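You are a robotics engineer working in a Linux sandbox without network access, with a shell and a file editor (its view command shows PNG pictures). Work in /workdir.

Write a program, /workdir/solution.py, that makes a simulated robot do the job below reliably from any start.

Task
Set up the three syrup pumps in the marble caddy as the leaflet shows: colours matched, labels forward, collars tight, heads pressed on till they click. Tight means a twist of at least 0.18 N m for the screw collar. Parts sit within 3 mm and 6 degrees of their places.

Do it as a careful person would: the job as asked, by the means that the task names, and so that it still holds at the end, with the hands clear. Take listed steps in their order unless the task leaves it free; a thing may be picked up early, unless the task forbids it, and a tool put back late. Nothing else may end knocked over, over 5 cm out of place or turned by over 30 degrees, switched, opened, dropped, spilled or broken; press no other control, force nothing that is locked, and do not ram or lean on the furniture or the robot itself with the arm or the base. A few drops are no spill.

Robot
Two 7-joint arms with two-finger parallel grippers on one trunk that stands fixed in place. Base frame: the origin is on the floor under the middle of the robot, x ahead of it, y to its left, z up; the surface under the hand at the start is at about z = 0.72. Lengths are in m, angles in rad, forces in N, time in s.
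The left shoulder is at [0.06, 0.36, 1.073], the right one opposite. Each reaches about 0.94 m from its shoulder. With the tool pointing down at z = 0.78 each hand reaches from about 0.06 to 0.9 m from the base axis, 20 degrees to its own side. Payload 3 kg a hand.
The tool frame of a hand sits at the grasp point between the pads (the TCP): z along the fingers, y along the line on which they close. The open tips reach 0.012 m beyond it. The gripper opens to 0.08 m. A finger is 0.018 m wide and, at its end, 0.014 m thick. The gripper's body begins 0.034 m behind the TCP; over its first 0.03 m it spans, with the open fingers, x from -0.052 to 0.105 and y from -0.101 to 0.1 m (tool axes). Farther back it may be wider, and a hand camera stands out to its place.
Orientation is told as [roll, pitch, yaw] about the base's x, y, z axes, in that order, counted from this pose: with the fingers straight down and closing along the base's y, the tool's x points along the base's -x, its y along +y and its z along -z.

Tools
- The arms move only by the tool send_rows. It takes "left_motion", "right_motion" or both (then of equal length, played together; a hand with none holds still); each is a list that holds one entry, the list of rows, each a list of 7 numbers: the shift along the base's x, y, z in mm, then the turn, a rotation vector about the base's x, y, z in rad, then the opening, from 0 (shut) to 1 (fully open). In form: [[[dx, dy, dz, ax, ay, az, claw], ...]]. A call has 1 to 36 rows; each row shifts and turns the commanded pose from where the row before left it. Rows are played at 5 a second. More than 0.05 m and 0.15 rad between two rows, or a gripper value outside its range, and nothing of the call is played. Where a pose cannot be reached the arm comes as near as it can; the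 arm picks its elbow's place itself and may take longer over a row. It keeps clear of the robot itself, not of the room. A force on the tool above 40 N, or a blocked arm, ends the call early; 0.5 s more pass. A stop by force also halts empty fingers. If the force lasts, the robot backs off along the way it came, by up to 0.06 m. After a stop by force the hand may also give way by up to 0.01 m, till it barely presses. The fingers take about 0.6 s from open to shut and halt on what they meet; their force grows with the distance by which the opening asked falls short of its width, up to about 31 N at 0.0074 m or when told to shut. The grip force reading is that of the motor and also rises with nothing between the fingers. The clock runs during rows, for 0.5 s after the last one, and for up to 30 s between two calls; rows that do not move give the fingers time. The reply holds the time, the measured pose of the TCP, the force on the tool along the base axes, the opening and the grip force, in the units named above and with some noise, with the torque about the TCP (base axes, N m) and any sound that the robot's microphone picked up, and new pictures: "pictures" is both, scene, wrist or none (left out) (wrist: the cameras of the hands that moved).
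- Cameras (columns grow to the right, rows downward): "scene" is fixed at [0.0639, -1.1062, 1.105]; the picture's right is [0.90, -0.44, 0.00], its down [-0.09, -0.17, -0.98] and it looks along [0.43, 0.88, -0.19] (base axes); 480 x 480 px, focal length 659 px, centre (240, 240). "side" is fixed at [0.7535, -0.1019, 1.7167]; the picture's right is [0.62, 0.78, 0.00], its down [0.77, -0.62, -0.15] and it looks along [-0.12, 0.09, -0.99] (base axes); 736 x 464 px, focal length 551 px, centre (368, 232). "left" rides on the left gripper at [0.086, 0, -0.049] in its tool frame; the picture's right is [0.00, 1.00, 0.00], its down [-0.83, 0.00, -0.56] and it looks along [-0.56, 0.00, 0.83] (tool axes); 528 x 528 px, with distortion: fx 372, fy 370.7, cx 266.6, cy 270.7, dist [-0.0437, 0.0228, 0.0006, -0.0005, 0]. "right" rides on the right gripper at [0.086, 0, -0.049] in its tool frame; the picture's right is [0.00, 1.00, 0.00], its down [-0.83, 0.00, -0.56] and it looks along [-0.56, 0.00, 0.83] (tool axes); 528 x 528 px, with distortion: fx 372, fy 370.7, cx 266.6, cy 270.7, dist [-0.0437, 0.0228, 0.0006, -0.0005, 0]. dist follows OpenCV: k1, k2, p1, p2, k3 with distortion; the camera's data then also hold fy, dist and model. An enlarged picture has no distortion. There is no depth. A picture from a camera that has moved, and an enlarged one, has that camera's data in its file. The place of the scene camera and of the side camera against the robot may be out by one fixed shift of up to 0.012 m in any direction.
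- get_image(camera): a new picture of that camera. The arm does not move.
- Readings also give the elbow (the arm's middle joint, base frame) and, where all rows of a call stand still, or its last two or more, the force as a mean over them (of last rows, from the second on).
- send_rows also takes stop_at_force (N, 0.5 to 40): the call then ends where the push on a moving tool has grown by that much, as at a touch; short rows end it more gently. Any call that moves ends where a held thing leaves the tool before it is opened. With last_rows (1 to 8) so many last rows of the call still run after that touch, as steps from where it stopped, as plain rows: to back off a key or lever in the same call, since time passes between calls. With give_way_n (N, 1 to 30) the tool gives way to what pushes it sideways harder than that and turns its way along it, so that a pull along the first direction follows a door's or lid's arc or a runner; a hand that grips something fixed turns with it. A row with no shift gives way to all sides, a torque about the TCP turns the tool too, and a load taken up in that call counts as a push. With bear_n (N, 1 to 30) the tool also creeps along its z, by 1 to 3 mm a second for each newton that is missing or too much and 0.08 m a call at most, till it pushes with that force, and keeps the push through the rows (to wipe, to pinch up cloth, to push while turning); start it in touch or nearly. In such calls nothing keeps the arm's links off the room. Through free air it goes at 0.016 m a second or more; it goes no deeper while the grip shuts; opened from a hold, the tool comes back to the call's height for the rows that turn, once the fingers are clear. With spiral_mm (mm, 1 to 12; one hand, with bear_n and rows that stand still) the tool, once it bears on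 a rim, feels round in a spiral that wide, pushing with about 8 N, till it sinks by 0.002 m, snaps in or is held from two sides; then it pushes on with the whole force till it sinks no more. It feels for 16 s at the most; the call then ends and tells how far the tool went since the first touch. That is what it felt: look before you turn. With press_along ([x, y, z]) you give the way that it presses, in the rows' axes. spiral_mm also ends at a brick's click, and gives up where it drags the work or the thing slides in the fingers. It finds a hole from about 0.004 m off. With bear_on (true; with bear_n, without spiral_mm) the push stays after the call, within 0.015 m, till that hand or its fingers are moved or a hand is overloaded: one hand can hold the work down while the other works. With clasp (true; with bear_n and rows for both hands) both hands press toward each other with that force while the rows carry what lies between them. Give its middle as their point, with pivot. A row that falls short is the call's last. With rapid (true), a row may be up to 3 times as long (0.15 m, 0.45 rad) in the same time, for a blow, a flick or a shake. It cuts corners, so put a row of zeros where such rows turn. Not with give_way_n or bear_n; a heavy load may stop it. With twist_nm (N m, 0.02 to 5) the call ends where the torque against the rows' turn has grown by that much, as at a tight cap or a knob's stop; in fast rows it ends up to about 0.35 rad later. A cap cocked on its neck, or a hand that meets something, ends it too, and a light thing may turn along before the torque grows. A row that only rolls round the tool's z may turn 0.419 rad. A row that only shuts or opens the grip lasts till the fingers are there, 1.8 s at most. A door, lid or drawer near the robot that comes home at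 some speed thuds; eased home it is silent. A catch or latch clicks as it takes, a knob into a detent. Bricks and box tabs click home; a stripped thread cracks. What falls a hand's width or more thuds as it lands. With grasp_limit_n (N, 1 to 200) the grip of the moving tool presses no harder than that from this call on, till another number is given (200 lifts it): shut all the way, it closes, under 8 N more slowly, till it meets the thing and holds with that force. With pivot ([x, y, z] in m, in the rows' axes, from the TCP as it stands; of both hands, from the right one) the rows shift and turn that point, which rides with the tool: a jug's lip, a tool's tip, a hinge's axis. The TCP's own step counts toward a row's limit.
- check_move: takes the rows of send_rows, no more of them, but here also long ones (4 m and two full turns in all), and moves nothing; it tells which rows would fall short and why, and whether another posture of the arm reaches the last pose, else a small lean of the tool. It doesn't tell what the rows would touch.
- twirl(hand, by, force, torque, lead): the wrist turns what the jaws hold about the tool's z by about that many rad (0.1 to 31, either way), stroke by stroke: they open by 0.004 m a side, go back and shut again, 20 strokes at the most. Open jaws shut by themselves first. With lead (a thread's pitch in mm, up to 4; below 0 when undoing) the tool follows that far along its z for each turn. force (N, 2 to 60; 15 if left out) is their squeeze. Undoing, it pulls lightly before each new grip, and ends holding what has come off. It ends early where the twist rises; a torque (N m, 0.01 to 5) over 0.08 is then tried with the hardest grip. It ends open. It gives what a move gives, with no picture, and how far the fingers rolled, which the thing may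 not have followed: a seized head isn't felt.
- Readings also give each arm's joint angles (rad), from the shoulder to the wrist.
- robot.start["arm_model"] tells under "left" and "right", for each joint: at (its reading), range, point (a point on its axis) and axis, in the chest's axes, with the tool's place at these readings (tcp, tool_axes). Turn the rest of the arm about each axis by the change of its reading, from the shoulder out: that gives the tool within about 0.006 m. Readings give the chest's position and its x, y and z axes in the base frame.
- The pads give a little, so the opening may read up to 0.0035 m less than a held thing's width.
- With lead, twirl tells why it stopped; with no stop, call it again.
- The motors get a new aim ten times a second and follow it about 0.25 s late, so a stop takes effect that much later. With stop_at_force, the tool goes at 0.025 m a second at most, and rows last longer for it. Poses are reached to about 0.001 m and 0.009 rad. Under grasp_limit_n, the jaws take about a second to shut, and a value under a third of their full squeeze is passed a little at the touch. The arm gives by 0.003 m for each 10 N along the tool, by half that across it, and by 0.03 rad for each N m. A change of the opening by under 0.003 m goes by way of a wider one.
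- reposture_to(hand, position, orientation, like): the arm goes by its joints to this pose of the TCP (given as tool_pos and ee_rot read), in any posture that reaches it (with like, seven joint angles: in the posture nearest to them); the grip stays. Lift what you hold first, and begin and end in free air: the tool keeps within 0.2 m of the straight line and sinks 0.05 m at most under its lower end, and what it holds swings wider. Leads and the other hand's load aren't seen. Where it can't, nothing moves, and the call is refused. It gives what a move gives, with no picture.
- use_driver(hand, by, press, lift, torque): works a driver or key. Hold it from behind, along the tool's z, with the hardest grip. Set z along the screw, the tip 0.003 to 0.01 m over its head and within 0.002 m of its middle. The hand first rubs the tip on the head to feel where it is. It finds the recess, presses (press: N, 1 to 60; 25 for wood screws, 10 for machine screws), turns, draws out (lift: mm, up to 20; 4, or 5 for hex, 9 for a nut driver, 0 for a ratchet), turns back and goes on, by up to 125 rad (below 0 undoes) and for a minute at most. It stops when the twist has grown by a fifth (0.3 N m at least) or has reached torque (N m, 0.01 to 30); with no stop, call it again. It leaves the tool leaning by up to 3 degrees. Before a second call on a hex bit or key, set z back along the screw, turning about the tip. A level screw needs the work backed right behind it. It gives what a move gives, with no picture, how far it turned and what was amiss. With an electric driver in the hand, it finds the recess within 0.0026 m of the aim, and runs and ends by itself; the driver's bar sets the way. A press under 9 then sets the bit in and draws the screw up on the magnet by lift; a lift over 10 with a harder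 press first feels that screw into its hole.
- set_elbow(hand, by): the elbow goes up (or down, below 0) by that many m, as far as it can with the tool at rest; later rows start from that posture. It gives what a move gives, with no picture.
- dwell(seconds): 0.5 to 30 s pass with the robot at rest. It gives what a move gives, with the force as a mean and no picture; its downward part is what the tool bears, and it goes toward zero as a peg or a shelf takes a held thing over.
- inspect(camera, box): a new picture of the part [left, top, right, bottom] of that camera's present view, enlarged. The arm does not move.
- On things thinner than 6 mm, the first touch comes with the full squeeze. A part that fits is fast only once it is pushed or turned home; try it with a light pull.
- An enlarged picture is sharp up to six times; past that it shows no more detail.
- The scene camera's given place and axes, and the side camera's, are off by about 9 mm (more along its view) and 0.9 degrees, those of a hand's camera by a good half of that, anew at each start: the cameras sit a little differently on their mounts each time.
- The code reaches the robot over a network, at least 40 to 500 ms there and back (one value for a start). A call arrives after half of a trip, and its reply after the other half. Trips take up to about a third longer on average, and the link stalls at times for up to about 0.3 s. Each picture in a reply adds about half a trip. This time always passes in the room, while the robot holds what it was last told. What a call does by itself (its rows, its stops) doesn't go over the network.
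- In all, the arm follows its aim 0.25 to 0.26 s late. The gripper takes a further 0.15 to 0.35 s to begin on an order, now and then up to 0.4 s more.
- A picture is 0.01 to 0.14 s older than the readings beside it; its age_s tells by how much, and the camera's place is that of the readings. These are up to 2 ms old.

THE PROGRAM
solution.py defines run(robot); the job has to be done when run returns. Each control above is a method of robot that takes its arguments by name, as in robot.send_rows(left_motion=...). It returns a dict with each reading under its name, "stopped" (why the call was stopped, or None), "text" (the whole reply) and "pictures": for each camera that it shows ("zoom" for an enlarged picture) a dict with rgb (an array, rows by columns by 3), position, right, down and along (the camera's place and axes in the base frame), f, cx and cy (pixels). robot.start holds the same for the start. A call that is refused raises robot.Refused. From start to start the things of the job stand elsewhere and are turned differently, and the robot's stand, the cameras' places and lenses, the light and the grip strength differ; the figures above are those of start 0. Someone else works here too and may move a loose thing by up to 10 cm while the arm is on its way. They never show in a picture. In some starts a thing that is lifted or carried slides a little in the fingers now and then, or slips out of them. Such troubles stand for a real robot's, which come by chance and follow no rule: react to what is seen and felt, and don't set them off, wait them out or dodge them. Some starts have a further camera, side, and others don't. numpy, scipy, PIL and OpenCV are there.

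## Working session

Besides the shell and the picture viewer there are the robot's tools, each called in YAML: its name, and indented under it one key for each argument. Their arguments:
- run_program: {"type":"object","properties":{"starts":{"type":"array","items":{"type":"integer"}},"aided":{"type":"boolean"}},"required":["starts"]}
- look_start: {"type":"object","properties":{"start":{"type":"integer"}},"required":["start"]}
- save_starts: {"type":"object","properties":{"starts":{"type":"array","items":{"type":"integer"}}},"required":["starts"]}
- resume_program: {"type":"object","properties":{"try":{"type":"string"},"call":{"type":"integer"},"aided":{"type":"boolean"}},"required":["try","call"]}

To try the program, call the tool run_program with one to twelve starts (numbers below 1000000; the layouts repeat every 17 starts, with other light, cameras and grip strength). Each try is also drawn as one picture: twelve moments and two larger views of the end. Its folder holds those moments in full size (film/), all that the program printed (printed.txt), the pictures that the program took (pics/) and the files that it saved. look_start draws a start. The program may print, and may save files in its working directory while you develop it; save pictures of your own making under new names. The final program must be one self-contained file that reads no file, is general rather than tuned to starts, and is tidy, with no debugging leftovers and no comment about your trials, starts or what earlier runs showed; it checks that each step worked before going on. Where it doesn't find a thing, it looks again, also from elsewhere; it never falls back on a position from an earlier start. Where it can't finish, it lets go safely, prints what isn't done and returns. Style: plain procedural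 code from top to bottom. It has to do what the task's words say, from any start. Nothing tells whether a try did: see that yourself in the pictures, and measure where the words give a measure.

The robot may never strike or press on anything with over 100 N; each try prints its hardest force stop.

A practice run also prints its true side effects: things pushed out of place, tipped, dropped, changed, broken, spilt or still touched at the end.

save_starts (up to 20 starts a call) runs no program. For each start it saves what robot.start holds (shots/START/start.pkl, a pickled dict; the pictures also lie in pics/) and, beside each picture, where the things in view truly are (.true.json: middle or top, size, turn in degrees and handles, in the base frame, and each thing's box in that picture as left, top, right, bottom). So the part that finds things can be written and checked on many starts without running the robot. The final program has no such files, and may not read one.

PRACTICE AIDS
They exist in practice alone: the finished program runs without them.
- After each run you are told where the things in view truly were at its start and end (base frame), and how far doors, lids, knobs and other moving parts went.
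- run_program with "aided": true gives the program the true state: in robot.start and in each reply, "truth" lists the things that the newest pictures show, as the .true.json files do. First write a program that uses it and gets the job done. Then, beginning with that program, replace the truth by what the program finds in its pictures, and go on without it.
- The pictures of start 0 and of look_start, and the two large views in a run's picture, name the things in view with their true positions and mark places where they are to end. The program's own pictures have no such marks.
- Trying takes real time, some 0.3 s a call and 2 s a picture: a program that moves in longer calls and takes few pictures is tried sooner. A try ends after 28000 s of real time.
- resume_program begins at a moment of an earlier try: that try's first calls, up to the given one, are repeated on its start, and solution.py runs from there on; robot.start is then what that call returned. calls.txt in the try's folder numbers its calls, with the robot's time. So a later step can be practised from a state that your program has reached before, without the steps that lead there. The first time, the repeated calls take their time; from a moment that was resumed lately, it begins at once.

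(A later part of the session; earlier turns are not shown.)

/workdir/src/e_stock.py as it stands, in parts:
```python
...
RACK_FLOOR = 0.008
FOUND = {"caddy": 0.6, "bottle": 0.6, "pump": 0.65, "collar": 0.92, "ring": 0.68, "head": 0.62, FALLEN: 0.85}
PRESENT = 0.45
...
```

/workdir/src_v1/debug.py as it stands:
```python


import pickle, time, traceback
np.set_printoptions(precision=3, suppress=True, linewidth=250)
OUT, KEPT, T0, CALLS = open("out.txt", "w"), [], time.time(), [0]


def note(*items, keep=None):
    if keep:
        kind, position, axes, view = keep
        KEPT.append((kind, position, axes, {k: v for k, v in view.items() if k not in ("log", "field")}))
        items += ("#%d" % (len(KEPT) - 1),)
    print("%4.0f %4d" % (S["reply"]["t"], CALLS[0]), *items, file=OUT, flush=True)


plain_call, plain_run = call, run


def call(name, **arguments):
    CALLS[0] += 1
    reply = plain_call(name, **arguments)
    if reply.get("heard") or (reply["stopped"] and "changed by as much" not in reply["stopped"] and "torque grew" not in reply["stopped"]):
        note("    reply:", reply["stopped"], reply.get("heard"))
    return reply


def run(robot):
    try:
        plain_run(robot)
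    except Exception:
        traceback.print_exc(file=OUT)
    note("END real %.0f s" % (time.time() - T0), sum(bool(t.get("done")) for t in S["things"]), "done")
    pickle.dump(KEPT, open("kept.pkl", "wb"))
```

```bash
cd /workdir && cat src/d_*.py
```

```text
STEPS = ("bottle", "ring", "pump", "collar", "head")
FLAVOURS = ("chocolate", "caramel", "vanilla")
# The width and height of each grip, and the ledge that the fingertips stay above; "spout" is a head taken lengthwise.
GRIPS = {"bottle": (0.025, 0.118, 0.100), "ring": (0.038, 0.0, 0.0), "pump": (0.014, 0.129, 0.114),
         "collar": (0.035, 0.018, 0.0), "head": (0.026, 0.021, 0.0), "spout": (0.051, 0.021, 0.0), FALLEN: (0.014, 0.014, 0.0)}
HEIGHT = {"caddy": 0.034, "bottle": 0.128, "ring": 0.009, "pump": 0.146, "collar": 0.019, "head": 0.024, FALLEN: 0.025}
# The heights of a part's foot over the table: where it enters its place, where the fit gets narrow, at rest, and when done.
ENTRY = {"bottle": 0.034, "ring": 0.138, "pump": 0.138, "collar": 0.172, "head": 0.172}
NARROW = dict(ENTRY, pump=0.058, collar=0.141)
REST = {"bottle": 0.010, "ring": 0.110, "pump": 0.026, "collar": 0.1303, "head": 0.163}
DONE = dict(REST, collar=0.1238, head=0.158)
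SUPPORT = {"ring": "bottle", "pump": "bottle", "collar": "pump", "head": "collar"}
AWKWARD = 2.5
FACING = ("bottle", "head")
FASTENED = ("collar", "head")
JAW_ROOM = 0.016
SLIDE = 0.024
MAP_CORNER, MAP_CELL, MAP_SHAPE = (0.0, -0.9), 0.002, (700, 900)
MARGINS = ((0.0015, np.inf), (0.005, 4.0), (0.010, 1.5), (0.018, 0.5))
YAWS = np.radians(np.arange(0, 360, 5))
PITCHES = np.arange(-6, 7) / 10


def box_points(xs, ys, zs):
    """Points on the sides of a box in the tool's frame and on its end toward the fingertips."""
    points = patch(*(np.linspace(low, high, math.ceil((high - low) / step) + 1)
                     for (low, high), step in zip((xs, ys, zs), (0.0065, 0.0065, 0.02))))
    return points[np.isin(points[:, 0], xs) | np.isin(points[:, 1], ys) | (points[:, 2] == zs[1])]


HAND_BODY = np.vstack([box_points((-0.023, 0.023), (-0.102, 0.102), (-0.054, -0.034)),
                       box_points((-0.032, 0.032), (-0.102, 0.102), (-0.1, -0.054)),
                       box_points((-0.053, -0.03), (-0.02, 0.02), (-0.09, -0.041)),
                       box_points((0.03, 0.07), (-0.008, 0.008), (-0.1, -0.066)),
                       box_points((0.07, 0.111), (-0.016, 0.016), (-0.08, -0.038))]
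                      + [circle(z, 45)[::3, :3] / 1000 for z in (-100, -125, -150)])
FINGER = np.vstack([box_points((-0.0095, 0.0095), (0, 0.015), (-0.008, 0.012)),
                    box_points((-0.011, 0.011), (0, 0.026), (-0.034, -0.012))])
BOWL = np.vstack([circle(-50 * math.cos(angle), 50 * math.sin(angle))[::4, :3] for angle in np.arange(0.1, 1.6, 0.24)]) / 50


def cells(points):
    return tuple(np.clip((points[..., i] - MAP_CORNER[i]) / MAP_CELL + 0.5, 0, MAP_SHAPE[i] - 1).astype(np.int32) for i in (0, 1))


def height_map(things, clutter=True):
    top = np.zeros(MAP_SHAPE, np.float32)
    if clutter:
        np.maximum.at(top, cells(S["clutter"]), S["clutter"][:, 2])
        top = cv2.dilate(top, np.ones((3, 3), np.uint8))
    for thing in things:
        for points in solids(thing):
            outline = cv2.convexHull(np.column_stack(cells(points)[::-1]))
            top = np.maximum(top, cv2.fillConvexPoly(np.zeros_like(top), outline, float(points[:, 2].max())))
    return top


def widened(top, by):
    return cv2.dilate(top, cv2.getStructuringElement(cv2.MORPH_ELLIPSE, (2 * round(by / MAP_CELL) + 1,) * 2))


def obstacles(things):
    top = height_map(things)
    return [widened(top, margin + 0.002) + margin for margin, _ in MARGINS]


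def others(*left_out):
    return [thing for thing in S["things"] if not any(thing is other for other in left_out + (S["held"],))]


def wrist_centres(hand, positions, axes):
    end = positions - WRIST_LENGTH * axes[:, :, 2]
    out = end - shoulder(hand)
    out -= axes[:, :, 2] * (out * axes[:, :, 2]).sum(1)[:, None]
    return end, end - 0.088 * out / np.linalg.norm(out, axis=1)[:, None]


def carried(points, positions, axes):
    return np.float32(positions)[:, None] + np.float32(points) @ np.float32(axes).transpose(0, 2, 1)


def arm_points(hand, positions, axes, opening):
    """Points on the fingers, and on the hand, the wrist and the forearm, for each pose."""
    end, wrist = wrist_centres(hand, positions, axes)
    length = np.linalg.norm(wrist - shoulder(hand), axis=1)[:, None]
    span = (wrist - shoulder(hand)) / length
    rise, toward = UP - span * span[:, 2:], np.minimum((UPPER_ARM ** 2 - FOREARM ** 2 + length ** 2) / (2 * length), UPPER_ARM)
    elbow = shoulder(hand) + span * toward + rise / np.linalg.norm(rise, axis=1)[:, None] * np.sqrt(UPPER_ARM ** 2 - toward ** 2)
    inward = -SIDE[hand] * np.cross(end - wrist, axes[:, :, 2]) / 0.088
    balls = ([(end, 0.048), ((end + wrist) / 2, 0.05)] + [(wrist + shift * inward, 0.054) for shift in (-0.01, 0.035, 0.08)]
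             + [(wrist + share * (elbow - wrist) + shift * inward, radius)
                for share, shift, radius in ((0.12, 0.09, 0.042), (0.25, 0.085, 0.04), (0.4, 0.06, 0.045), (0.55, 0.01, 0.06))])
    fingers = np.vstack([(FINGER + [0, opening / 2, 0]) * [1, side, 1] for side in (-1, 1)])
    body = [carried(HAND_BODY, positions, axes)] + [np.float32(middle)[:, None] + np.float32(radius * BOWL) for middle, radius in balls]
    return carried(fingers, positions, axes), np.concatenate(body, axis=1)


def reach_costs(hand, positions, axes, yaws, up_to):
    """How awkward each pose is for the arm's reach and the wrist's range, also when raised to a height."""
    end, wrist = wrist_centres(hand, positions, axes)
    raised = wrist_centres(hand, np.c_[positions[:, :2], np.maximum(positions[:, 2], up_to)], axes)[1]
    stretch = np.maximum(*(np.linalg.norm(point - shoulder(hand), axis=1) for point in (wrist, raised)))
    twist = abs(wrap(yaws - bearing(hand, end) + SIDE[hand] * np.pi / 4))
    costs = (np.maximum(stretch - 0.66, 0) / 0.035) ** 2 + (np.maximum(twist - 2, 0) / 0.6) ** 2 + 0.03 * twist
    costs += (np.maximum(-SIDE[hand] * end[:, 1] - 0.1, 0) / 0.08) ** 2
    return np.where((stretch > 0.706) | (stretch < 0.28) | (twist > 2.65), np.inf, costs)


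def pose_costs(hand, positions, pitches, yaws, opening, maps, up_to=0.0):
    """How awkward each pose is for the arm and by its nearness to things; infinite where it can't be."""
    axes = Rotation.from_euler("xyz", np.c_[0 * yaws, pitches, yaws]).as_matrix() @ TOOL_DOWN
    costs = reach_costs(hand, positions, axes, yaws, up_to)
    live = np.isfinite(costs)
    fingers, body = arm_points(hand, positions[live], axes[live], opening)
    points = np.concatenate([fingers, body], axis=1)
    rows, columns = cells(points)
    poses, spots = np.nonzero(points[..., 2] < maps[-1][rows, columns])
    nearness = np.zeros(len(points))
    for top, (_, penalty) in zip(maps[::-1], MARGINS[::-1]):
        nearness[poses[points[poses, spots, 2] < top[rows[poses, spots], columns[poses, spots]]]] = penalty
    nearness[body[..., 2].min(1, initial=9) < S["table"] + 0.008] = np.inf
    costs[live] += nearness
    return costs


def grip_height(grip, pitch):
    _, height, ledge = GRIPS[grip]
    return np.maximum(height, ledge + 0.012 * np.cos(pitch) + 0.009 * abs(np.sin(pitch)) + 0.0015)


def grip_spot(thing, grip, yaw):
    """The point under the grasp point; a head is taken off its middle where the pads' edges would meet its spout."""
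    spout, ahead = -thing["R"][:, 1], np.stack([np.cos(yaw), np.sin(yaw), 0 * yaw], -1)
    if grip == "head":
        slant = (ahead @ spout)[..., None]
        return thing["p"] - ahead * np.sign(slant) * np.interp(abs(slant), (0.5, 0.78), (0.0055, 0))
    return thing["p"] + spout * (0.0125 if grip == "spout" else 0)


def grips(thing):
    return ("head", "spout") if thing["kind"] == "head" else (thing["kind"],)


def name(thing):
    pocket = thing["pocket"]
    colour = thing["colour"] if pocket is None else S["colours"][pocket]
    return "a " + thing["kind"] if colour is None else "the %s %s" % (FLAVOURS[colour], thing["kind"])


def loose(*kinds):
    return [thing for thing in S["things"] if thing["kind"] in kinds and thing["pocket"] is None]


def placed(kind, pocket):
    return next((thing for thing in S["things"] if thing["kind"] == kind and thing["pocket"] == pocket), None)


def empty_pockets(kind):
    return [pocket for pocket in range(3) if not placed(kind, pocket)]


def outside(pocket):
    return [thing for thing in others() if thing["pocket"] != pocket]


def support(kind, pocket):
    return placed(SUPPORT[kind], pocket) if kind in SUPPORT else S["caddy"]


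def pocket_middle(pocket):
    return S["caddy"]["p"] + S["caddy"]["R"][:, 0] * POCKETS[pocket] / 1000


def over(kind, pocket, height):
    """The point on the axis of a part's place at a height over the table."""
    below = support(kind, pocket)
    middle = pocket_middle(pocket) if below is None or below is S["caddy"] else below["p"]
    return np.r_[middle[:2], S["table"] + height]


def finished_stacks(kinds):
    return [{"kind": kind, "p": over(kind, pocket, DONE[kind]), "R": S["caddy"]["R"], "pocket": pocket}
            for kind in kinds for pocket in range(3)]


def site_costs(grip, foot, things, turn=0.0, lean=0.0):
    """The costs of holding a part at a place, by hand, pitch (with the lean added) and yaw (with the turn added)."""
    pitches, yaws = (grid.ravel() for grid in np.meshgrid(PITCHES + lean, YAWS + turn, indexing="ij"))
    positions = np.resize(foot, (len(yaws), 3)) + UP * grip_height(grip, pitches)[:, None]
    maps = obstacles(things)
    costs = [pose_costs(hand, positions, pitches, yaws, GRIPS[grip][0] + JAW_ROOM, maps, S["table"] + 0.3)
             + (pitches / 0.45) ** 2 for hand in HANDS]
    return np.reshape(costs, (2, len(PITCHES), len(YAWS)))


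def spout_costs(thing, grip):
    """Keeps the fingers off a head's spout, or square on its tip."""
    along = abs(np.cos(YAWS - heading(thing["R"])))
    return {"head": np.where(along > 0.84, np.inf, 4 * np.maximum(along - 0.5, 0)),
            "spout": np.where(along < 0.97, np.inf, 2)}.get(grip, 0 * along)


def pick_costs(thing, grip, things):
    return site_costs(grip, grip_spot(thing, grip, YAWS), [other for other in things if other is not thing]) + spout_costs(thing, grip)


def easiest_pick(thing, things):
    cost = np.inf
    for grip in grips(thing):
        if cost > 1:
            cost = min(cost, pick_costs(thing, grip, things).min())
    return cost


def seat_costs(thing, pocket):
    """The costs of fitting a part, by hand, pitch and the yaw at which it is taken, and the turn on the way."""
    kind = thing["kind"]
    turn = heading(S["caddy"]["R"]) - heading(thing["R"]) if kind in FACING else 0.0
    around = [other for other in outside(pocket) if other is not thing]
    return site_costs(kind, over(kind, pocket, REST[kind] if kind == "collar" else DONE[kind]), around, turn) + (PITCHES[:, None] / 0.3) ** 2


def direct_plan(thing, pocket, picks, seats):
    """The best way to take a part and fit it in one go."""
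    facing = thing["kind"] in FACING
    total = picks + (seats if facing else seats.min(2, keepdims=True))
    total[HANDS.index(S["hand"] or "right")] -= 0.4
    h, i, j = np.unravel_index(total.argmin(), total.shape)
    return {"cost": total[h, i, j], "hand": HANDS[h], "pitch": PITCHES[i], "grip": thing["kind"], "pick_yaw": YAWS[j],
            "place_yaw": None if facing else YAWS[seats[h, i].argmin()], "pocket": pocket}


def free_spots(thing):
    """A few open spots on the table, among the things of the job, that both hands reach well; each with its cost."""
    top = height_map(others(thing) + finished_stacks(STEPS))
    low, tall = (cv2.distanceTransform((top < S["table"] + height).astype(np.uint8), cv2.DIST_L2, 5) * MAP_CELL
                 for height in (0.004, 0.045))
    (x_low, y_low), (x_high, y_high) = S["extent"]
    spots = patch(np.arange(min(x_low, 0.41), x_high, 0.01), np.arange(y_low + 0.03, y_high - 0.03, 0.01), [S["table"]])
    far = np.maximum(*(np.linalg.norm((spots - shoulder(hand))[:, :2], axis=1) for hand in HANDS))
    costs = (50 * np.maximum(0.075 - low[cells(spots)], 0) + 15 * np.maximum(0.15 - tall[cells(spots)], 0)
             + 15 * np.maximum(far - 0.7, 0) + 0.5 * np.linalg.norm(spots - thing["p"], axis=1))
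    if thing["kind"] == "bottle":
        costs += 12 * np.maximum(0.13 - low[cells(spots)], 0) + 4 * (spots[:, 0] - spots[0, 0])
    costs[low[cells(spots)] < 0.045] = np.inf
    chosen = []
    for _ in range(3):
        chosen.append((spots[costs.argmin()], costs.min()))
        costs[np.linalg.norm(spots - chosen[-1][0], axis=1) < 0.09] = np.inf
    return chosen


def aside_plan(thing, seats):
    """The best way to set a part down on a free spot, turned so that it can go on to its place from there."""
    kind, plans = thing["kind"], []
    picks = {grip: pick_costs(thing, grip, others()) for grip in grips(thing)}
    for spot, spot_cost in free_spots(thing):
        there = {grip: site_costs(grip, spot, others(thing)) for grip in picks}
        for grip, steps in itertools.product(picks, range(0, len(YAWS), 2)):
            first = picks[grip] + np.roll(there[grip], -steps, axis=2)
            second = (np.roll(there[kind], -steps, axis=2) + spout_costs(thing, kind) + seats if kind in FACING
                      else there[kind].min(2) + seats.min(2))
            h, i, j = np.unravel_index(first.argmin(), first.shape)
            plans.append({"cost": first.min() + min(second.min(), 20) + spot_cost + 0.05 * abs(wrap(YAWS[steps])), "hand": HANDS[h],
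                          "pitch": PITCHES[i], "grip": grip, "pick_yaw": YAWS[j], "place_yaw": YAWS[j] + YAWS[steps], "spot": spot})
    return min(plans, key=lambda plan: plan["cost"])


def blocker(thing):
    """The loose thing that is most in the way of taking this one."""
    near = [other for other in loose("bottle", "ring", "collar", "head") if other is not thing and other["moves"] < 2
            and np.linalg.norm(other["p"] - thing["p"]) < (0.3 if other["kind"] == "bottle" else 0.07)
            and easiest_pick(other, others()) < np.inf]
    return min(near, default=None,
               key=lambda other: min(easiest_pick(thing, others(other)), 30) + np.linalg.norm(other["p"] - thing["p"]))


def next_to_clear():
    """A loose thing that has to be set aside now, because the growing stacks would put a part out of reach."""
    fixed = [thing for thing in S["things"] if thing["pocket"] is not None] + loose("caddy", "pump")
    for thing in loose("ring", "collar", "head"):
        step = STEPS.index(thing["kind"])
        later = easiest_pick(thing, loose("caddy", *STEPS[step:]) + finished_stacks(STEPS[:step + 1]))
        if later > AWKWARD and thing["moves"] < 2:
            fair = max(AWKWARD, easiest_pick(thing, fixed) + 1)
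            if later > fair:
                now = easiest_pick(thing, others())
                chosen = (blocker(thing) if now > fair else None) or (thing if now < later else None)
                if chosen:
                    return chosen
    return None


def fallen_plan(pump):
    """The best way to take a fallen pump with the hand leaning one way, and to fit it with the hand leaning the other."""
    yaw, plans = heading(pump["R"]) + np.pi / 2, []
    picks = site_costs(FALLEN, pump["p"], others(pump), yaw)[..., :1] + np.where(PITCHES < 0.15, np.inf, 0)[:, None]
    for pocket in empty_pockets("pump"):
        total = picks + site_costs("pump", over("pump", pocket, DONE["pump"]), others(pump), lean=-math.acos(LYING[2, 2]))
        h, i, j = np.unravel_index(total.argmin(), total.shape)
        plans.append({"cost": total.min(), "hand": HANDS[h], "pitch": PITCHES[i], "grip": FALLEN, "pick_yaw": yaw,
                      "place_yaw": YAWS[j], "pocket": pocket})
    return pump, min(plans, key=lambda plan: plan["cost"])


def standing_plan(kind):
    """The part of this kind that goes next, and how: first to the place that is hardest to get at."""
    parts, pockets = loose(kind), empty_pockets(kind)
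    picks = [pick_costs(part, kind, others()) for part in parts]
    seats = {(i, pocket): seat_costs(part, pocket) for i, part in enumerate(parts) for pocket in pockets
             if part["colour"] in (None, S["colours"][pocket])}
    plans = {(i, pocket): direct_plan(parts[i], pocket, picks[i], costs) for (i, pocket), costs in seats.items()}
    pairings = [list(enumerate(order)) for order in itertools.permutations(pockets) if all(pair in plans for pair in enumerate(order))]
    pairs = min(pairings, key=lambda pairing: sum(min(plans[pair]["cost"], 20) for pair in pairing))
    i, pocket = max(pairs, key=lambda pair: min(seats[pair].min(), 20) - min(picks[pair[0]].min(), 30))
    part, plan = parts[i], plans[i, pocket]
    if plan["cost"] > AWKWARD and kind != "pump" and part["moves"] < 3:
        aside = aside_plan(part, seats[i, pocket])
        plan = aside if aside["cost"] + 1 < plan["cost"] else plan
    return part, plan


def next_transfer(kind):
    """The next part to move for this step, and how; where there is no room, what is in the way goes aside."""
    part, plan = fallen_plan(loose(FALLEN)[0]) if kind == "pump" and loose(FALLEN) else standing_plan(kind)
    in_the_way = plan["cost"] == np.inf and blocker(part)
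    return (in_the_way, aside_plan(in_the_way, seat_costs(in_the_way, 1))) if in_the_way else (part, plan)


def best_stroke(collar):
    """The hand, its pitch and the widest span of yaws through which it can screw this collar."""
    costs = site_costs("collar", over("collar", collar["pocket"], DONE["collar"]), outside(collar["pocket"]))
    options = []
    for (h, hand), (i, pitch), limit in itertools.product(enumerate(HANDS), enumerate(PITCHES), (AWKWARD, 7)):
        yaws = unwind(hand, collar["p"], YAWS)
        for free, group in itertools.groupby(np.argsort(yaws), lambda j: costs[h, i, j] < limit):
            span = yaws[list(group)]
            if free and len(span) > 3:
                middle, half = span.mean(), min(np.ptp(span) / 2 - 0.03, 1.15)
                merit = 2 * half - 3 * abs(pitch) - limit / 4 + 0.6 * (hand == S["hand"])
                options.append((merit, hand, pitch, middle + half, middle - half))
    if not options:
        raise Trouble("there is no room to turn " + name(collar))
    return max(options)[1:]


def clear_height(hand, position, angles):
    """The lowest height at which the hand and its load can go over to a pose."""
    start, start_angles = tool(hand)
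    load = (np.vstack(solids(S["held"])) - UP * SLIDE / 2 - start) @ matrix(start_angles) @ TOOL_DOWN if S["held"] else np.zeros((1, 3))
    top = np.maximum(widened(height_map(others()), 0.02), S["table"] + 0.017) + 0.018
    z = max(position[2], S["table"] + HEIGHT["bottle"] + 0.027)
    for _ in range(3):
        points, turns = route(np.r_[start[:2], z], start_angles, np.r_[position[:2], z], angles)
        axes = turns.as_matrix() @ TOOL_DOWN
        swept = np.concatenate(arm_points(hand, points, axes, 0.08 * max(S["claw"][hand], 0.5)) + (carried(load, points, axes),), axis=1)
        z += max((top[cells(swept)] - swept[..., 2]).max(), 0)
    return max(min(z, S["table"] + 0.45), position[2])


def wound_up(hand, limit):
    """Tells whether the upper arm or the forearm has rolled away from the posture with the elbow on top."""
    joints = S["reply"][hand + "_joint angles"]
    return max(abs(joints[2]), abs(joints[4]) / 2) > limit


def straighten(hand, position, angles):
    """Brings the elbow back on top, high up on the way to a pose."""
    high, away = S["table"] + 0.38, float(bearing(hand, position))
    rise(hand, max(high - tool(hand)[0][2], 0), rest=0)
    try:
        call("reposture_to", hand=hand, position=[*(shoulder(hand) + 0.56 * spin(away)[:, 0])[:2].tolist(), float(high)],
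             orientation=[0, float(angles[1]) / 2, float(wrap(angles[2]))],
             like=[-SIDE[hand] * away, 0.2, 0, 1.8, 0, 1.2, SIDE[hand] * (float(angles[2]) - away)])
    except S["robot"].Refused as refusal:
        print(refusal)
    note("  straighten", S["reply"][hand + "_joint angles"], S["reply"]["stopped"])


def go_over(hand, position, angles):
    """Goes up and over to above a pose; tells whether the hand got there."""
    z = clear_height(hand, position, angles)
    if z > tool(hand)[0][2] + 0.002:
        rise(hand, z - tool(hand)[0][2], rest=0)
    move(hand, np.r_[position[:2], z], angles, rest=1)
    now, now_angles = tool(hand)
    return np.linalg.norm((now - position)[:2]) < 0.01 and abs(now_angles - angles).max() < 0.06


def travel(hand, position, angles, **options):
    """Goes up, over and, feeling its way, down to a pose; the other hand makes way first."""
    if S["hand"] not in (hand, None):
        park()
    S["hand"] = hand
    position, angles = np.array(position, float), np.array(angles, float)
    if not S["held"] and wound_up(hand, 0.7):
        straighten(hand, position, angles)
    if not go_over(hand, position, angles) or (not S["held"] and wound_up(hand, 1.2)):
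        note("  over", tool(hand), S["reply"][hand + "_joint angles"])
        straighten(hand, position, angles)
        if not go_over(hand, position, angles):
            raise Trouble("the %s hand can't reach its place" % hand)
    reply = move(hand, position, angles, stop_at_force=5, **options)
    note("  travel", hand, position, angles, "miss", (tool(hand)[0] - position) * 1000, tool(hand)[1] - angles, reply[hand + "_joint angles"])
    return reply


def park():
    hand, (x, y, z) = S["hand"], PARK
    if hand:
        go_over(hand, np.array([x, y * SIDE[hand], z]), np.zeros(3))
        S["hand"] = None
```

```bash
cd /workdir && cat src/f_*.py src/debug.py build.py
```

```text
ROUNDS = 6
FULL_GRIP = 200
PITCH_OF_THREAD = 0.003
TWIST = 0.25
LIFT = {"pump": 0.11}
SLEEVES = ("ring", "collar", "head")
DOWNWARD = [0, 0, -1]


def shut_on(hand, thing, grip, force=FULL_GRIP):
    width = set_jaws(hand, 0, grasp_limit_n=force)
    note("  shut", width, S["reply"][hand + "_grasp_force"])
    if not -0.0045 < width - GRIPS[grip][0] < 0.003:
        set_jaws(hand, GRIPS[grip][0] + JAW_ROOM)
        raise Trouble("the fingers didn't close on " + name(thing))


def note_hold(hand, position, axes):
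    """Keeps how the held part sits: its foot from the grasp point, the pitch at which it is upright, and its turn."""
    point, angles = tool(hand)
    local = matrix(angles).T @ axes
    pitch = -math.atan2(local[0, 2], local[2, 2])
    S["hold"].update(offset=matrix(angles).T @ (position - point), pitch=pitch, turn=heading(matrix([0, pitch, 0]) @ local))


def carry(hand):
    """Brings the held part's pose up to date from the hand's."""
    (point, angles), hold = tool(hand), S["hold"]
    S["held"].update(p=point + matrix(angles) @ hold["offset"], R=matrix(angles) @ matrix([0, -hold["pitch"], 0]) @ spin(hold["turn"]))
    return S["held"]["p"]


def holding(hand, foot, yaw):
    """The hand's pose that has the held part upright with its foot at a point."""
    angles = np.array([0, S["hold"]["pitch"], unwind(hand, foot, yaw)])
    return foot - matrix(angles) @ S["hold"]["offset"], angles


def check_hold(hand, view):
    """Makes sure that the part is still in the fingers and sees whether it has slid down in them; gives how well it shows."""
    thing = S["held"]
    if view["width"] < GRIPS[S["hold"]["grip"]][0] - 0.006:
        raise Trouble(name(thing) + " has slipped out of the fingers")
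    model, foot = LIFTED_PUMP if thing["kind"] == "pump" else MODELS[thing["kind"]], carry(hand)
    slides, across = np.arange(-0.008, SLIDE, 0.0005), view["tool"][1][:, 1]
    scores = np.array([max(match(model, foot - UP * slide + across * side, thing["R"], [view]) for side in (-0.0004, 0, 0.0004))
                       for slide in slides])
    firm = scores[abs(slides) < 0.0011].max()
    note("  hold %.1f %.2f %.2f" % (slides[scores.argmax()] * 1000, scores.max(), firm), view["width"], keep=(thing["kind"], foot - UP * slides[scores.argmax()], thing["R"], view))
    if scores.max() > max(1.2 * firm, PRESENT):
        note("  SLID")
        S["hold"]["offset"] -= matrix(tool(hand)[1]).T @ UP * slides[scores.argmax()]
        carry(hand)
    return scores.max()


def hover(hand, foot, yaw, go):
    """Brings the held part to a point, makes sure that it sits in the fingers as it should and gives the view."""
    options = {"stop_at_force": 5} if go is move else {}
    view = make_view(hand, go(hand, *holding(hand, foot, yaw), rest=3, pictures="wrist", **options))
    if check_hold(hand, view) < 0.35:
        raise Trouble(name(S["held"]) + " has shifted in the fingers")
    return view


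def take(thing, plan):
    """Looks at a part from close by and takes it; False if it stands so differently that the plan no longer fits."""
    hand, grip, kind = plan["hand"], plan["grip"], thing["kind"]
    pitch, yaw = plan["pitch"], unwind(hand, thing["p"], plan["pick_yaw"])
    angles, height, was, was_heading = np.array([0, pitch, yaw]), grip_height(grip, pitch), thing["p"], heading(thing["R"])
    S["claw"][hand] = (GRIPS[grip][0] + JAW_ROOM) / 0.08
    above = grip_spot(thing, grip, yaw) + UP * (height + 0.085)
    views = [make_view(hand, travel(hand, above, angles, rest=3, pictures="wrist"))]
    confirm(thing, views, 0.004)
    if np.linalg.norm(thing["p"] - was) > 0.004 or abs(wrap(heading(thing["R"]) - was_heading)) > 0.06:
        return False
    above = grip_spot(thing, grip, yaw) + UP * (HEIGHT[kind] + 0.017 + 0.009 * abs(pitch))
    views.append(make_view(hand, move(hand, above, angles, rest=3, stop_at_force=4, pictures="wrist")))
    confirm(thing, views, 0.0015)
    point = grip_spot(thing, grip, yaw) + UP * height
    if lower(hand, point + UP * 0.002, angles, 3, 0.008):
        raise Trouble("the fingers met something beside " + name(thing))
    settle(hand, point, angles, 0.0006)
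    note("  down", (tool(hand)[0] - point) * 1000, S["reply"][hand + "_force"])
    shut_on(hand, thing, grip, 10 if grip == "spout" else FULL_GRIP)
    S.update(held=thing, hold={"grip": grip, "origin": (point, angles)})
    off_middle = (thing["p"] - point) @ spin(yaw)[:, 1]
    if kind == FALLEN:
        thing.update(kind="pump", p=thing["p"] + thing["R"] @ LYING_TIP / 1000, R=thing["R"] @ LYING)
    note_hold(hand, thing["p"], thing["R"])
    S["hold"]["offset"][1] = off_middle
    rise(hand, LIFT.get(kind, 0.02), rest=1, stop_at_force=10)
    carry(hand)
    return True


def let_go(hand):
    """Opens the fingers, draws them off upward and gives a view of the part that is left."""
    thing = S["held"]
    if thing:
        carry(hand)
        thing["R"] = spin(heading(thing["R"]))
    set_jaws(hand, S["reply"][hand + "_gripper_width"] + JAW_ROOM)
    S["held"] = None
    return [make_view(hand, rise(hand, 0.055, rest=3, stop_at_force=6, pictures="wrist"))]


def set_down(hand, foot, yaw):
    thing = S["held"]
    travel(hand, *holding(hand, foot + UP * 0.02, yaw))
    check_hold(hand, look(hand))
    lower(hand, *holding(hand, foot - UP * 0.006, yaw), 3.5, 0.008)
    note("  set down", (carry(hand) - foot) * 1000)
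    views = let_go(hand)
    thing["p"][2] = foot[2]
    confirm(thing, views, 0.004)


def aim(hand, pocket, yaw):
    """Holds the part over its place and measures that from two heights; gives the yaw at which the part faces forward."""
    thing, views = S["held"], []
    kind = thing["kind"]
    below = support(kind, pocket)
    for gap, go in ((0.04, travel), (0.011, move)):
        yaw = heading(S["caddy"]["R"]) - S["hold"]["turn"] if kind in FACING else yaw
        view = masked(hover(hand, over(kind, pocket, ENTRY[kind] + gap), yaw, go), [thing])
        note("  shown", len(edge_pixels(model_of(below, [view]), below["p"], below["R"], view)[0]))
        if len(edge_pixels(model_of(below, [view]), below["p"], below["R"], view)[0]) > 35:
            views.append(view)
            confirm(below, views, 0.002)
    return heading(S["caddy"]["R"]) - S["hold"]["turn"] if kind in FACING else yaw


def descend(hand, pocket, yaw, shift):
    """Lowers the held part along the axis of its place, slowly where the fit gets narrow, till it meets something."""
    kind = S["held"]["kind"]
    for height, step in ((NARROW[kind] + 0.004, 0.018), (REST[kind] - 0.006, 0.003)):
        position, angles = holding(hand, over(kind, pocket, height) + shift, yaw)
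        settle(hand, np.r_[position[:2], tool(hand)[0][2]], angles, 0.0004)
        if lower(hand, position, angles, 3.5, step):
            return


def is_seated(hand):
    note("  left %.1f" % ((carry(hand)[2] - S["table"] - REST[S["held"]["kind"]]) * 1000))
    return carry(hand)[2] < S["table"] + REST[S["held"]["kind"]] + 0.0025


def feel_edge(hand):
    """Presses the held part on what it has met; gives the way from its axis to the spot where it touches."""
    readings = [send(hand, STILL * 3, bear_n=7, press_along=DOWNWARD, bear_on=True)] + [call("dwell", seconds=0.5) for _ in range(3)]
    force, torque = (np.mean([reading[hand + key] for reading in readings], 0) for key in ("_force", "_ft_torque"))
    torque -= np.cross(carry(hand) - tool(hand)[0], force)
    way = np.cross(UP, torque)
    note("  edge", way / 7 * 1000, force)
    return way / (np.linalg.norm(way) + 1e-6)


def insert(hand, pocket, yaw):
    """Lowers the held part into its place; where it lands on an edge it steps off that edge, or backs out and looks again."""
    thing = S["held"]
    kind = thing["kind"]
    for _ in range(3):
        yaw, shift = aim(hand, pocket, yaw), np.zeros(3)
        for _ in range(7):
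            descend(hand, pocket, yaw, shift)
            note("  insert", shift[:2] * 1000, (carry(hand) - over(kind, pocket, 0))[:2] * 1000)
            if is_seated(hand):
                return
            check_hold(hand, look(hand))
            if is_seated(hand):
                return
            shift += feel_edge(hand) * (0.0007 if kind in SLEEVES else -0.001)
            if is_seated(hand):
                return
            point, angles = tool(hand)
            settle(hand, point + UP * 0.002, angles, 0.0007)
            note("  lifted", (tool(hand)[0] - point) * 1000, S["reply"][hand + "_force"])
        rise(hand, S["table"] + ENTRY[kind] + 0.02 - carry(hand)[2], rest=1, stop_at_force=15)
    raise Trouble(name(thing) + " doesn't go into its place")


def swivel(hand, angle, step, lead=0.0, **options):
    """Turns the hand about the upright through its grasp point, rising by the lead for each turn."""
    count = max(math.ceil(abs(angle) / step), 1)
    return send(hand, [[0, 0, 1000 * lead * angle / (2 * np.pi) / count, 0, 0, angle / count]] * count, **options)


def reach_round(hand, thing, angles):
    """Brings the open fingers down round a fitted part."""
    kind = thing["kind"]
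    S["claw"][hand] = (GRIPS[kind][0] + JAW_ROOM) / 0.08
    point = thing["p"] + UP * grip_height(kind, angles[1])
    confirm(thing, [make_view(hand, travel(hand, point + UP * 0.06, angles, rest=3, pictures="wrist"))], 0.002)
    point = thing["p"] + UP * grip_height(kind, angles[1])
    if lower(hand, point, angles, 4, 0.015):
        raise Trouble("the fingers met something beside " + name(thing))
    settle(hand, point, angles, 0.0008)


def tighten(collar):
    """Screws a collar down stroke by stroke, till a slow stroke with a fresh grip meets the twist asked."""
    hand, pitch, first, last = best_stroke(collar)
    note(" tighten", hand, pitch, first, last)
    reach_round(hand, collar, np.array([0, pitch, first]))
    turned, tight = 0.0, 0
    while tight < 2:
        if turned > 24:
            raise Trouble(name(collar) + " doesn't get tight")
        shut_on(hand, collar, "collar")
        yaw = tool(hand)[1][2]
        if tight:
            stop = swivel(hand, max(last - yaw, -0.8), 0.03, twist_nm=TWIST)["stopped"]
        else:
            stop = swivel(hand, last - yaw, 0.12, PITCH_OF_THREAD, twist_nm=TWIST)["stopped"]
        point, angles = tool(hand)
        turned += yaw - angles[2]
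        note("  stroke %.2f" % turned, stop, (point - collar["p"]) * 1000, S["reply"][hand + "_force"], S["reply"][hand + "_ft_torque"])
        if stop and "torque" not in stop:
            raise Trouble("the hand met something while turning " + name(collar))
        tight = tight + 1 if stop else 0
        collar["p"] = np.r_[(collar["p"] + point)[:2] / 2, max(collar["p"][2] - PITCH_OF_THREAD * (yaw - angles[2]) / (2 * np.pi),
                                                                S["table"] + DONE["collar"])]
        if tight < 2:
            set_jaws(hand, GRIPS["collar"][0] + 0.012)
            swivel(hand, first - angles[2], 0.14)
            settle(hand, collar["p"] + UP * grip_height("collar", pitch), np.array([0, pitch, first]), 0.0008)
    see_seated(collar, let_go(hand))


def see_seated(thing, views):
    """Makes sure by its height that a collar or a head is right down."""
    kind = thing["kind"]
    thing["p"][2] = S["table"] + DONE[kind]
    position, _, score = refit(thing, views, 0.001, 0.003)
    note("  seated", "%.2f" % score, (position - thing["p"]) * 1000)
    if score < PRESENT or position[2] > thing["p"][2] + 0.003:
        thing["p"][2] = S["table"] + REST[kind]
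        raise Trouble(name(thing) + " isn't right down")
    confirm(thing, views, 0.0015)


def press(hand):
    """Presses the gripped head down, harder and harder, till it clicks."""
    for force in (17, 23, 30):
        heard = str(send(hand, STILL * 8, bear_n=force, press_along=DOWNWARD).get("heard"))
        note("  press", force, heard, "z %.1f" % ((tool(hand)[0][2] - S["table"]) * 1000), S["reply"][hand + "_force"])
        if "snap" in heard or "click" in heard:
            break
    send(hand, STILL * 4, bear_n=2, press_along=DOWNWARD)


def askew(head):
    return wrap(heading(head["R"]) - heading(S["caddy"]["R"]))


def press_on(head):
    """Takes a head that sits on its stem square to its spout, turns the spout to the front and presses the head home."""
    costs = site_costs("head", head["p"], outside(head["pocket"])) + 6 * np.cos(YAWS - heading(head["R"])) ** 2
    costs[HANDS.index(S["hand"] or "right")] -= 1
    h, i, j = np.unravel_index(costs.argmin(), costs.shape)
    if costs.min() == np.inf:
        raise Trouble("there is no room to press " + name(head))
    hand = HANDS[h]
    for limit in np.radians((3, 4, 5.5)):
        reach_round(hand, head, np.array([0, PITCHES[i], unwind(hand, head["p"], YAWS[j])]))
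        shut_on(hand, head, "head")
        yaw = tool(hand)[1][2]
        swivel(hand, -askew(head), 0.03, twist_nm=0.12)
        head["R"] = spin(tool(hand)[1][2] - yaw) @ head["R"]
        note("  turned %.1f" % np.degrees(tool(hand)[1][2] - yaw), S["reply"]["stopped"])
        if head["p"][2] > S["table"] + DONE["head"] + 0.002:
            press(hand)
        see_seated(head, let_go(hand))
        note("  askew %.1f" % np.degrees(askew(head)))
        if abs(askew(head)) < limit:
            return
    raise Trouble(name(head) + " doesn't face forward")


def fit_part(hand, pocket, yaw):
    thing = S["held"]
    kind = thing["kind"]
    insert(hand, pocket, yaw)
    thing["pocket"] = pocket
    views = let_go(hand)
    thing["p"][2] = S["table"] + REST[kind]
    confirm(thing, views, 0.002)
    note("  placed", (thing["p"] - over(kind, pocket, 0))[:2] * 1000, "%.1f" % np.degrees(askew(thing)))


def transfer(thing, plan):
    note("transfer", name(thing), thing["p"], {key: np.round(value, 2).tolist() if isinstance(value, (float, np.ndarray)) else value for key, value in plan.items()})
    if plan["cost"] == np.inf:
        raise Trouble("there is no room to take " + name(thing))
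    if take(thing, plan):
        if "spot" in plan:
            thing["moves"] += 1
            set_down(plan["hand"], plan["spot"], plan["place_yaw"])
        else:
            fit_part(plan["hand"], plan["pocket"], plan["place_yaw"])


def is_done(kind, pocket):
    return placed(kind, pocket) and (kind not in FASTENED or placed(kind, pocket)["fast"])


def do_job():
    take_stock()
    for _ in range(15):
        thing = next_to_clear()
        if not thing:
            break
        transfer(thing, aside_plan(thing, seat_costs(thing, 1)))
    for kind in STEPS:
        for _ in range(20):
            for pocket in range(3):
                if placed(kind, pocket) and not is_done(kind, pocket):
                    (tighten if kind == "collar" else press_on)(placed(kind, pocket))
                    placed(kind, pocket)["fast"] = True
            if not empty_pockets(kind):
                break
            transfer(*next_transfer(kind))


def still_holding():
    return S["held"] and look(S["hand"])["width"] > GRIPS[S["hold"]["grip"]][0] - 0.006


def put_back():
    if still_holding():
        hand, (point, angles) = S["hand"], S["hold"]["origin"]
        carry(hand)
        travel(hand, point + UP * (LIFT.get(S["hold"]["grip"], 0.02) + SLIDE), angles)
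        lower(hand, point, angles, 3.5, 0.008)


def put_aside():
    if still_holding():
        carry(S["hand"])
        set_down(S["hand"], free_spots(S["held"])[0][0], tool(S["hand"])[1][2])


def withdraw():
    """Lets go and lifts the hand clear."""
    hand, S["held"] = S["hand"], None
    if hand:
        if S["claw"][hand] == 0:
            set_jaws(hand, S["reply"][hand + "_gripper_width"] + JAW_ROOM)
        rise(hand, max(S["table"] + 0.25 - tool(hand)[0][2], 0.01))


def attempt(step):
    """Runs a step; tells whether it went through."""
    try:
        step()
    except (Trouble, S["robot"].Refused) as trouble:
        print(trouble)
        note("TROUBLE", trouble)
        return False
    return True


def run(robot):
    S.update(robot=robot, reply=robot.start, claw=dict.fromkeys(HANDS, 1.0), hand="left", held=None, hold=None,
             mount=dict.fromkeys(HANDS, np.zeros(6)), table=0.72, things=[], caddy=None, colours=None,
             clutter=np.zeros((0, 3)), extent=None, surveys=0)
    for _ in range(ROUNDS):
        if attempt(do_job):
            break
        if not attempt(put_back):
            attempt(put_aside)
        attempt(withdraw)
    attempt(park)
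    for kind, pocket in itertools.product(STEPS, range(3)):
        if not is_done(kind, pocket):
            print("not done: the %s in pocket %d" % (kind, pocket + 1))


import base64, pickle, time, traceback, zlib
np.set_printoptions(precision=3, suppress=True, linewidth=250)
LIMIT = 7000
RESUME = None
OUT, KEPT, T0, CALLS, SNAPS = open("out.txt", "w"), [], time.time(), [0], {}


def note(*items, keep=None):
    if keep:
        kind, position, axes, view = keep
        KEPT.append((kind, position, axes, {k: v for k, v in view.items() if k not in ("log", "field")}))
        items += ("#%d" % (len(KEPT) - 1),)
    print("%4.0f %4d" % (S["reply"]["t"], CALLS[0]), *items, file=OUT, flush=True)


def snapshot():
    SNAPS[CALLS[0]] = zlib.compress(pickle.dumps({k: v for k, v in S.items() if k not in ("robot", "reply")}))


plain_call, plain_run, plain_transfer, plain_tighten, plain_stock, plain_recover = call, run, transfer, tighten, take_stock, put_back


def call(name, **arguments):
    CALLS[0] += 1
    if time.time() - T0 > LIMIT:
        raise SystemError("out of practice time")
    reply = plain_call(name, **arguments)
    if reply.get("heard") or (reply["stopped"] and "changed by as much" not in reply["stopped"] and "torque grew" not in reply["stopped"]):
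        note("    reply:", reply["stopped"], reply.get("heard"))
    return reply


def transfer(*a):
    snapshot()
    plain_transfer(*a)


def tighten(*a):
    snapshot()
    plain_tighten(*a)


def take_stock():
    if RESUME and CALLS[0] == 0:
        S.update(pickle.loads(zlib.decompress(base64.b64decode(RESUME))))
    else:
        snapshot()
        plain_stock()


def put_back():
    snapshot()
    if S["hand"]:
        view = look(S["hand"])
        note("  scene", view["width"], tool(S["hand"]), keep=("caddy", np.zeros(3), np.eye(3), view))
    plain_recover()


def run(robot):
    try:
        plain_run(robot)
    except Exception:
        traceback.print_exc(file=OUT)
    note("END real %.0f s cpu %.0f" % (time.time() - T0, time.process_time()), sum(bool(is_done(k, p)) for k in STEPS for p in range(3)), "done")
    pickle.dump(KEPT, open("kept.pkl", "wb"))
    pickle.dump(SNAPS, open("snaps.pkl", "wb"))
import base64, glob, pickle, sys
text = "".join(open(f).read() for f in sorted(glob.glob('/workdir/src/[a-z]_*.py')))
if 'final' in sys.argv:
    text = "".join(line for line in text.splitlines(True) if not line.strip().startswith('note('))
else:
    text += open('/workdir/src/debug.py').read()
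    if 'resume' in sys.argv:
        snaps = pickle.load(open('/workdir/runs/%s/snaps.pkl' % sys.argv[2], 'rb'))
        text = text.replace('RESUME = None', 'RESUME = %r' % base64.b64encode(snaps[int(sys.argv[3])]).decode())
if 'exp' in sys.argv:
    text += open(sys.argv[-1]).read()
open('/workdir/solution.py', 'w').write(text)
print(len(text.splitlines()), 'lines')
```

```bash
cd /workdir && sed -i 's/FOUND = {"caddy": 0.6, "bottle": 0.6, "pump": 0.65, "collar": 0.92, "ring": 0.68, "head": 0.62, FALLEN: 0.85}/FOUND = {"caddy": 0.6, "bottle": 0.62, "pump": 0.74, "collar": 0.92, "ring": 0.68, "head": 0.7, FALLEN: 0.85}/' src/e_stock.py && grep -n "^FOUND" src/e_stock.py && python build.py && python -c "import ast;ast.parse(open('solution.py').read())" && python -m pyflakes solution.py 2>/dev/null | head; sed -n 160,200p runs/029_start15/out.txt | cut -c1-260
```

```text
5:FOUND = {"caddy": 0.6, "bottle": 0.62, "pump": 0.74, "collar": 0.92, "ring": 0.68, "head": 0.7, FALLEN: 0.85}
1621 lines
   a collar [ 605.282 -215.518  719.978] 0 
   the vanilla ring [523.941  43.586 719.978] 0 
   the caramel ring [ 745.023 -124.96   719.978] 0 
   the chocolate ring [471.901 183.11  719.978] 0 
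   a head [ 501.692 -159.839  719.978] 13 
   a head [ 840.851 -292.993  719.978] 57 
   a head [375.931 -54.879 719.978] -90
 756  309 transfer a fallen pump [0.317 0.276 0.72 ] {'cost': 19.34, 'hand': 'right', 'pitch': 0.2, 'grip': 'fallen pump', 'pick_yaw': 2.11, 'place_yaw': 0.96, 'pocket': 2}
 808  314   travel right [0.317 0.276 0.82 ] [0.    0.2   2.113] miss [-1.18  -0.95   0.373] [ 0.    -0.001 -0.005] [0.803, 0.895, 0.543, 1.478, -0.658, 1.086, -0.532]
 808  314   confirm a fallen pump 1.22 1.22 [0.318 0.276 0.72 ] shift [0.736 0.139 0.   ] -0.4 #34
 812  315   confirm a fallen pump 1.16 1.01 [0.318 0.276 0.72 ] shift [-0.171 -0.183  0.   ] 0.0 #35
 819  321   down [-0.245 -0.206 -0.027] [0.2, 0.2, 0.7]
 821  322   shut 0.0126 26.8
 829  325     reply: stopped in row 17 (right hand): the held thing left the tool; the commanded pose is now the measured one thud, thud
 829  325 TROUBLE stopped in row 17 (right hand): the held thing left the tool; the commanded pose is now the measured one
 830  326   scene 0.0001 (array([0.501, 0.038, 1.029]), array([-0.007, -0.909,  1.251])) #36
 905  353   travel left [0.414 0.246 1.08 ] [0.  0.4 0.3] miss [ 0.567 -0.07   0.   ] [-0.005  0.001 -0.003] [-0.445, -0.391, 0.592, 2.342, 0.36, 1.524, 0.279]
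 957  372   find caddy [0.959 0.646 0.632]
 957  372   stack the chocolate bottle 1.08
 957  372   stack the caramel bottle 1.08
 957  372   stack the vanilla bottle 1.06
 957  372   find pump [0.995 0.457 0.322 0.303 0.246 0.227]
 957  372   find fallen pump [1.261 1.221 0.622 0.597 0.586 0.57  0.568 0.566 0.564 0.501]
 957  372   find collar [1.448 1.428 1.403 0.841 0.709 0.673 0.474 0.45  0.425]
 957  372   find ring [1.289 1.165 1.016 0.889 0.871 0.435]
 957  372   find head [1.205 1.197 1.117]
 957  372   shades [1.807 0.114 1.631 0.874 0.021 1.173]
 957  372   shades []
 957  372 stock table 0.7200 [0, 1, 2] 
   a caddy [618.693 -13.934 719.978] -92 
   the chocolate bottle [622.225  72.096 729.978] -92 
   the caramel bottle [618.796 -13.067 729.978] -92 
   the vanilla bottle [616.516 -98.184 729.978] -92 
   a pump [616.579 248.888 727.978] 0 
   a fallen pump [452.11  -22.182 719.978] -152 
   a fallen pump [ 280.315 -298.377  719.978] 124 
   a collar [ 765.    -211.     719.978] 0 
   a collar [ 672.    -183.     719.978] 0 
   a collar [ 605.149 -215.468  719.978] 0 
   the vanilla ring [524.058  43.499 719.978] 0 
   the caramel ring [ 745.    -124.996  719.978] 0 
```

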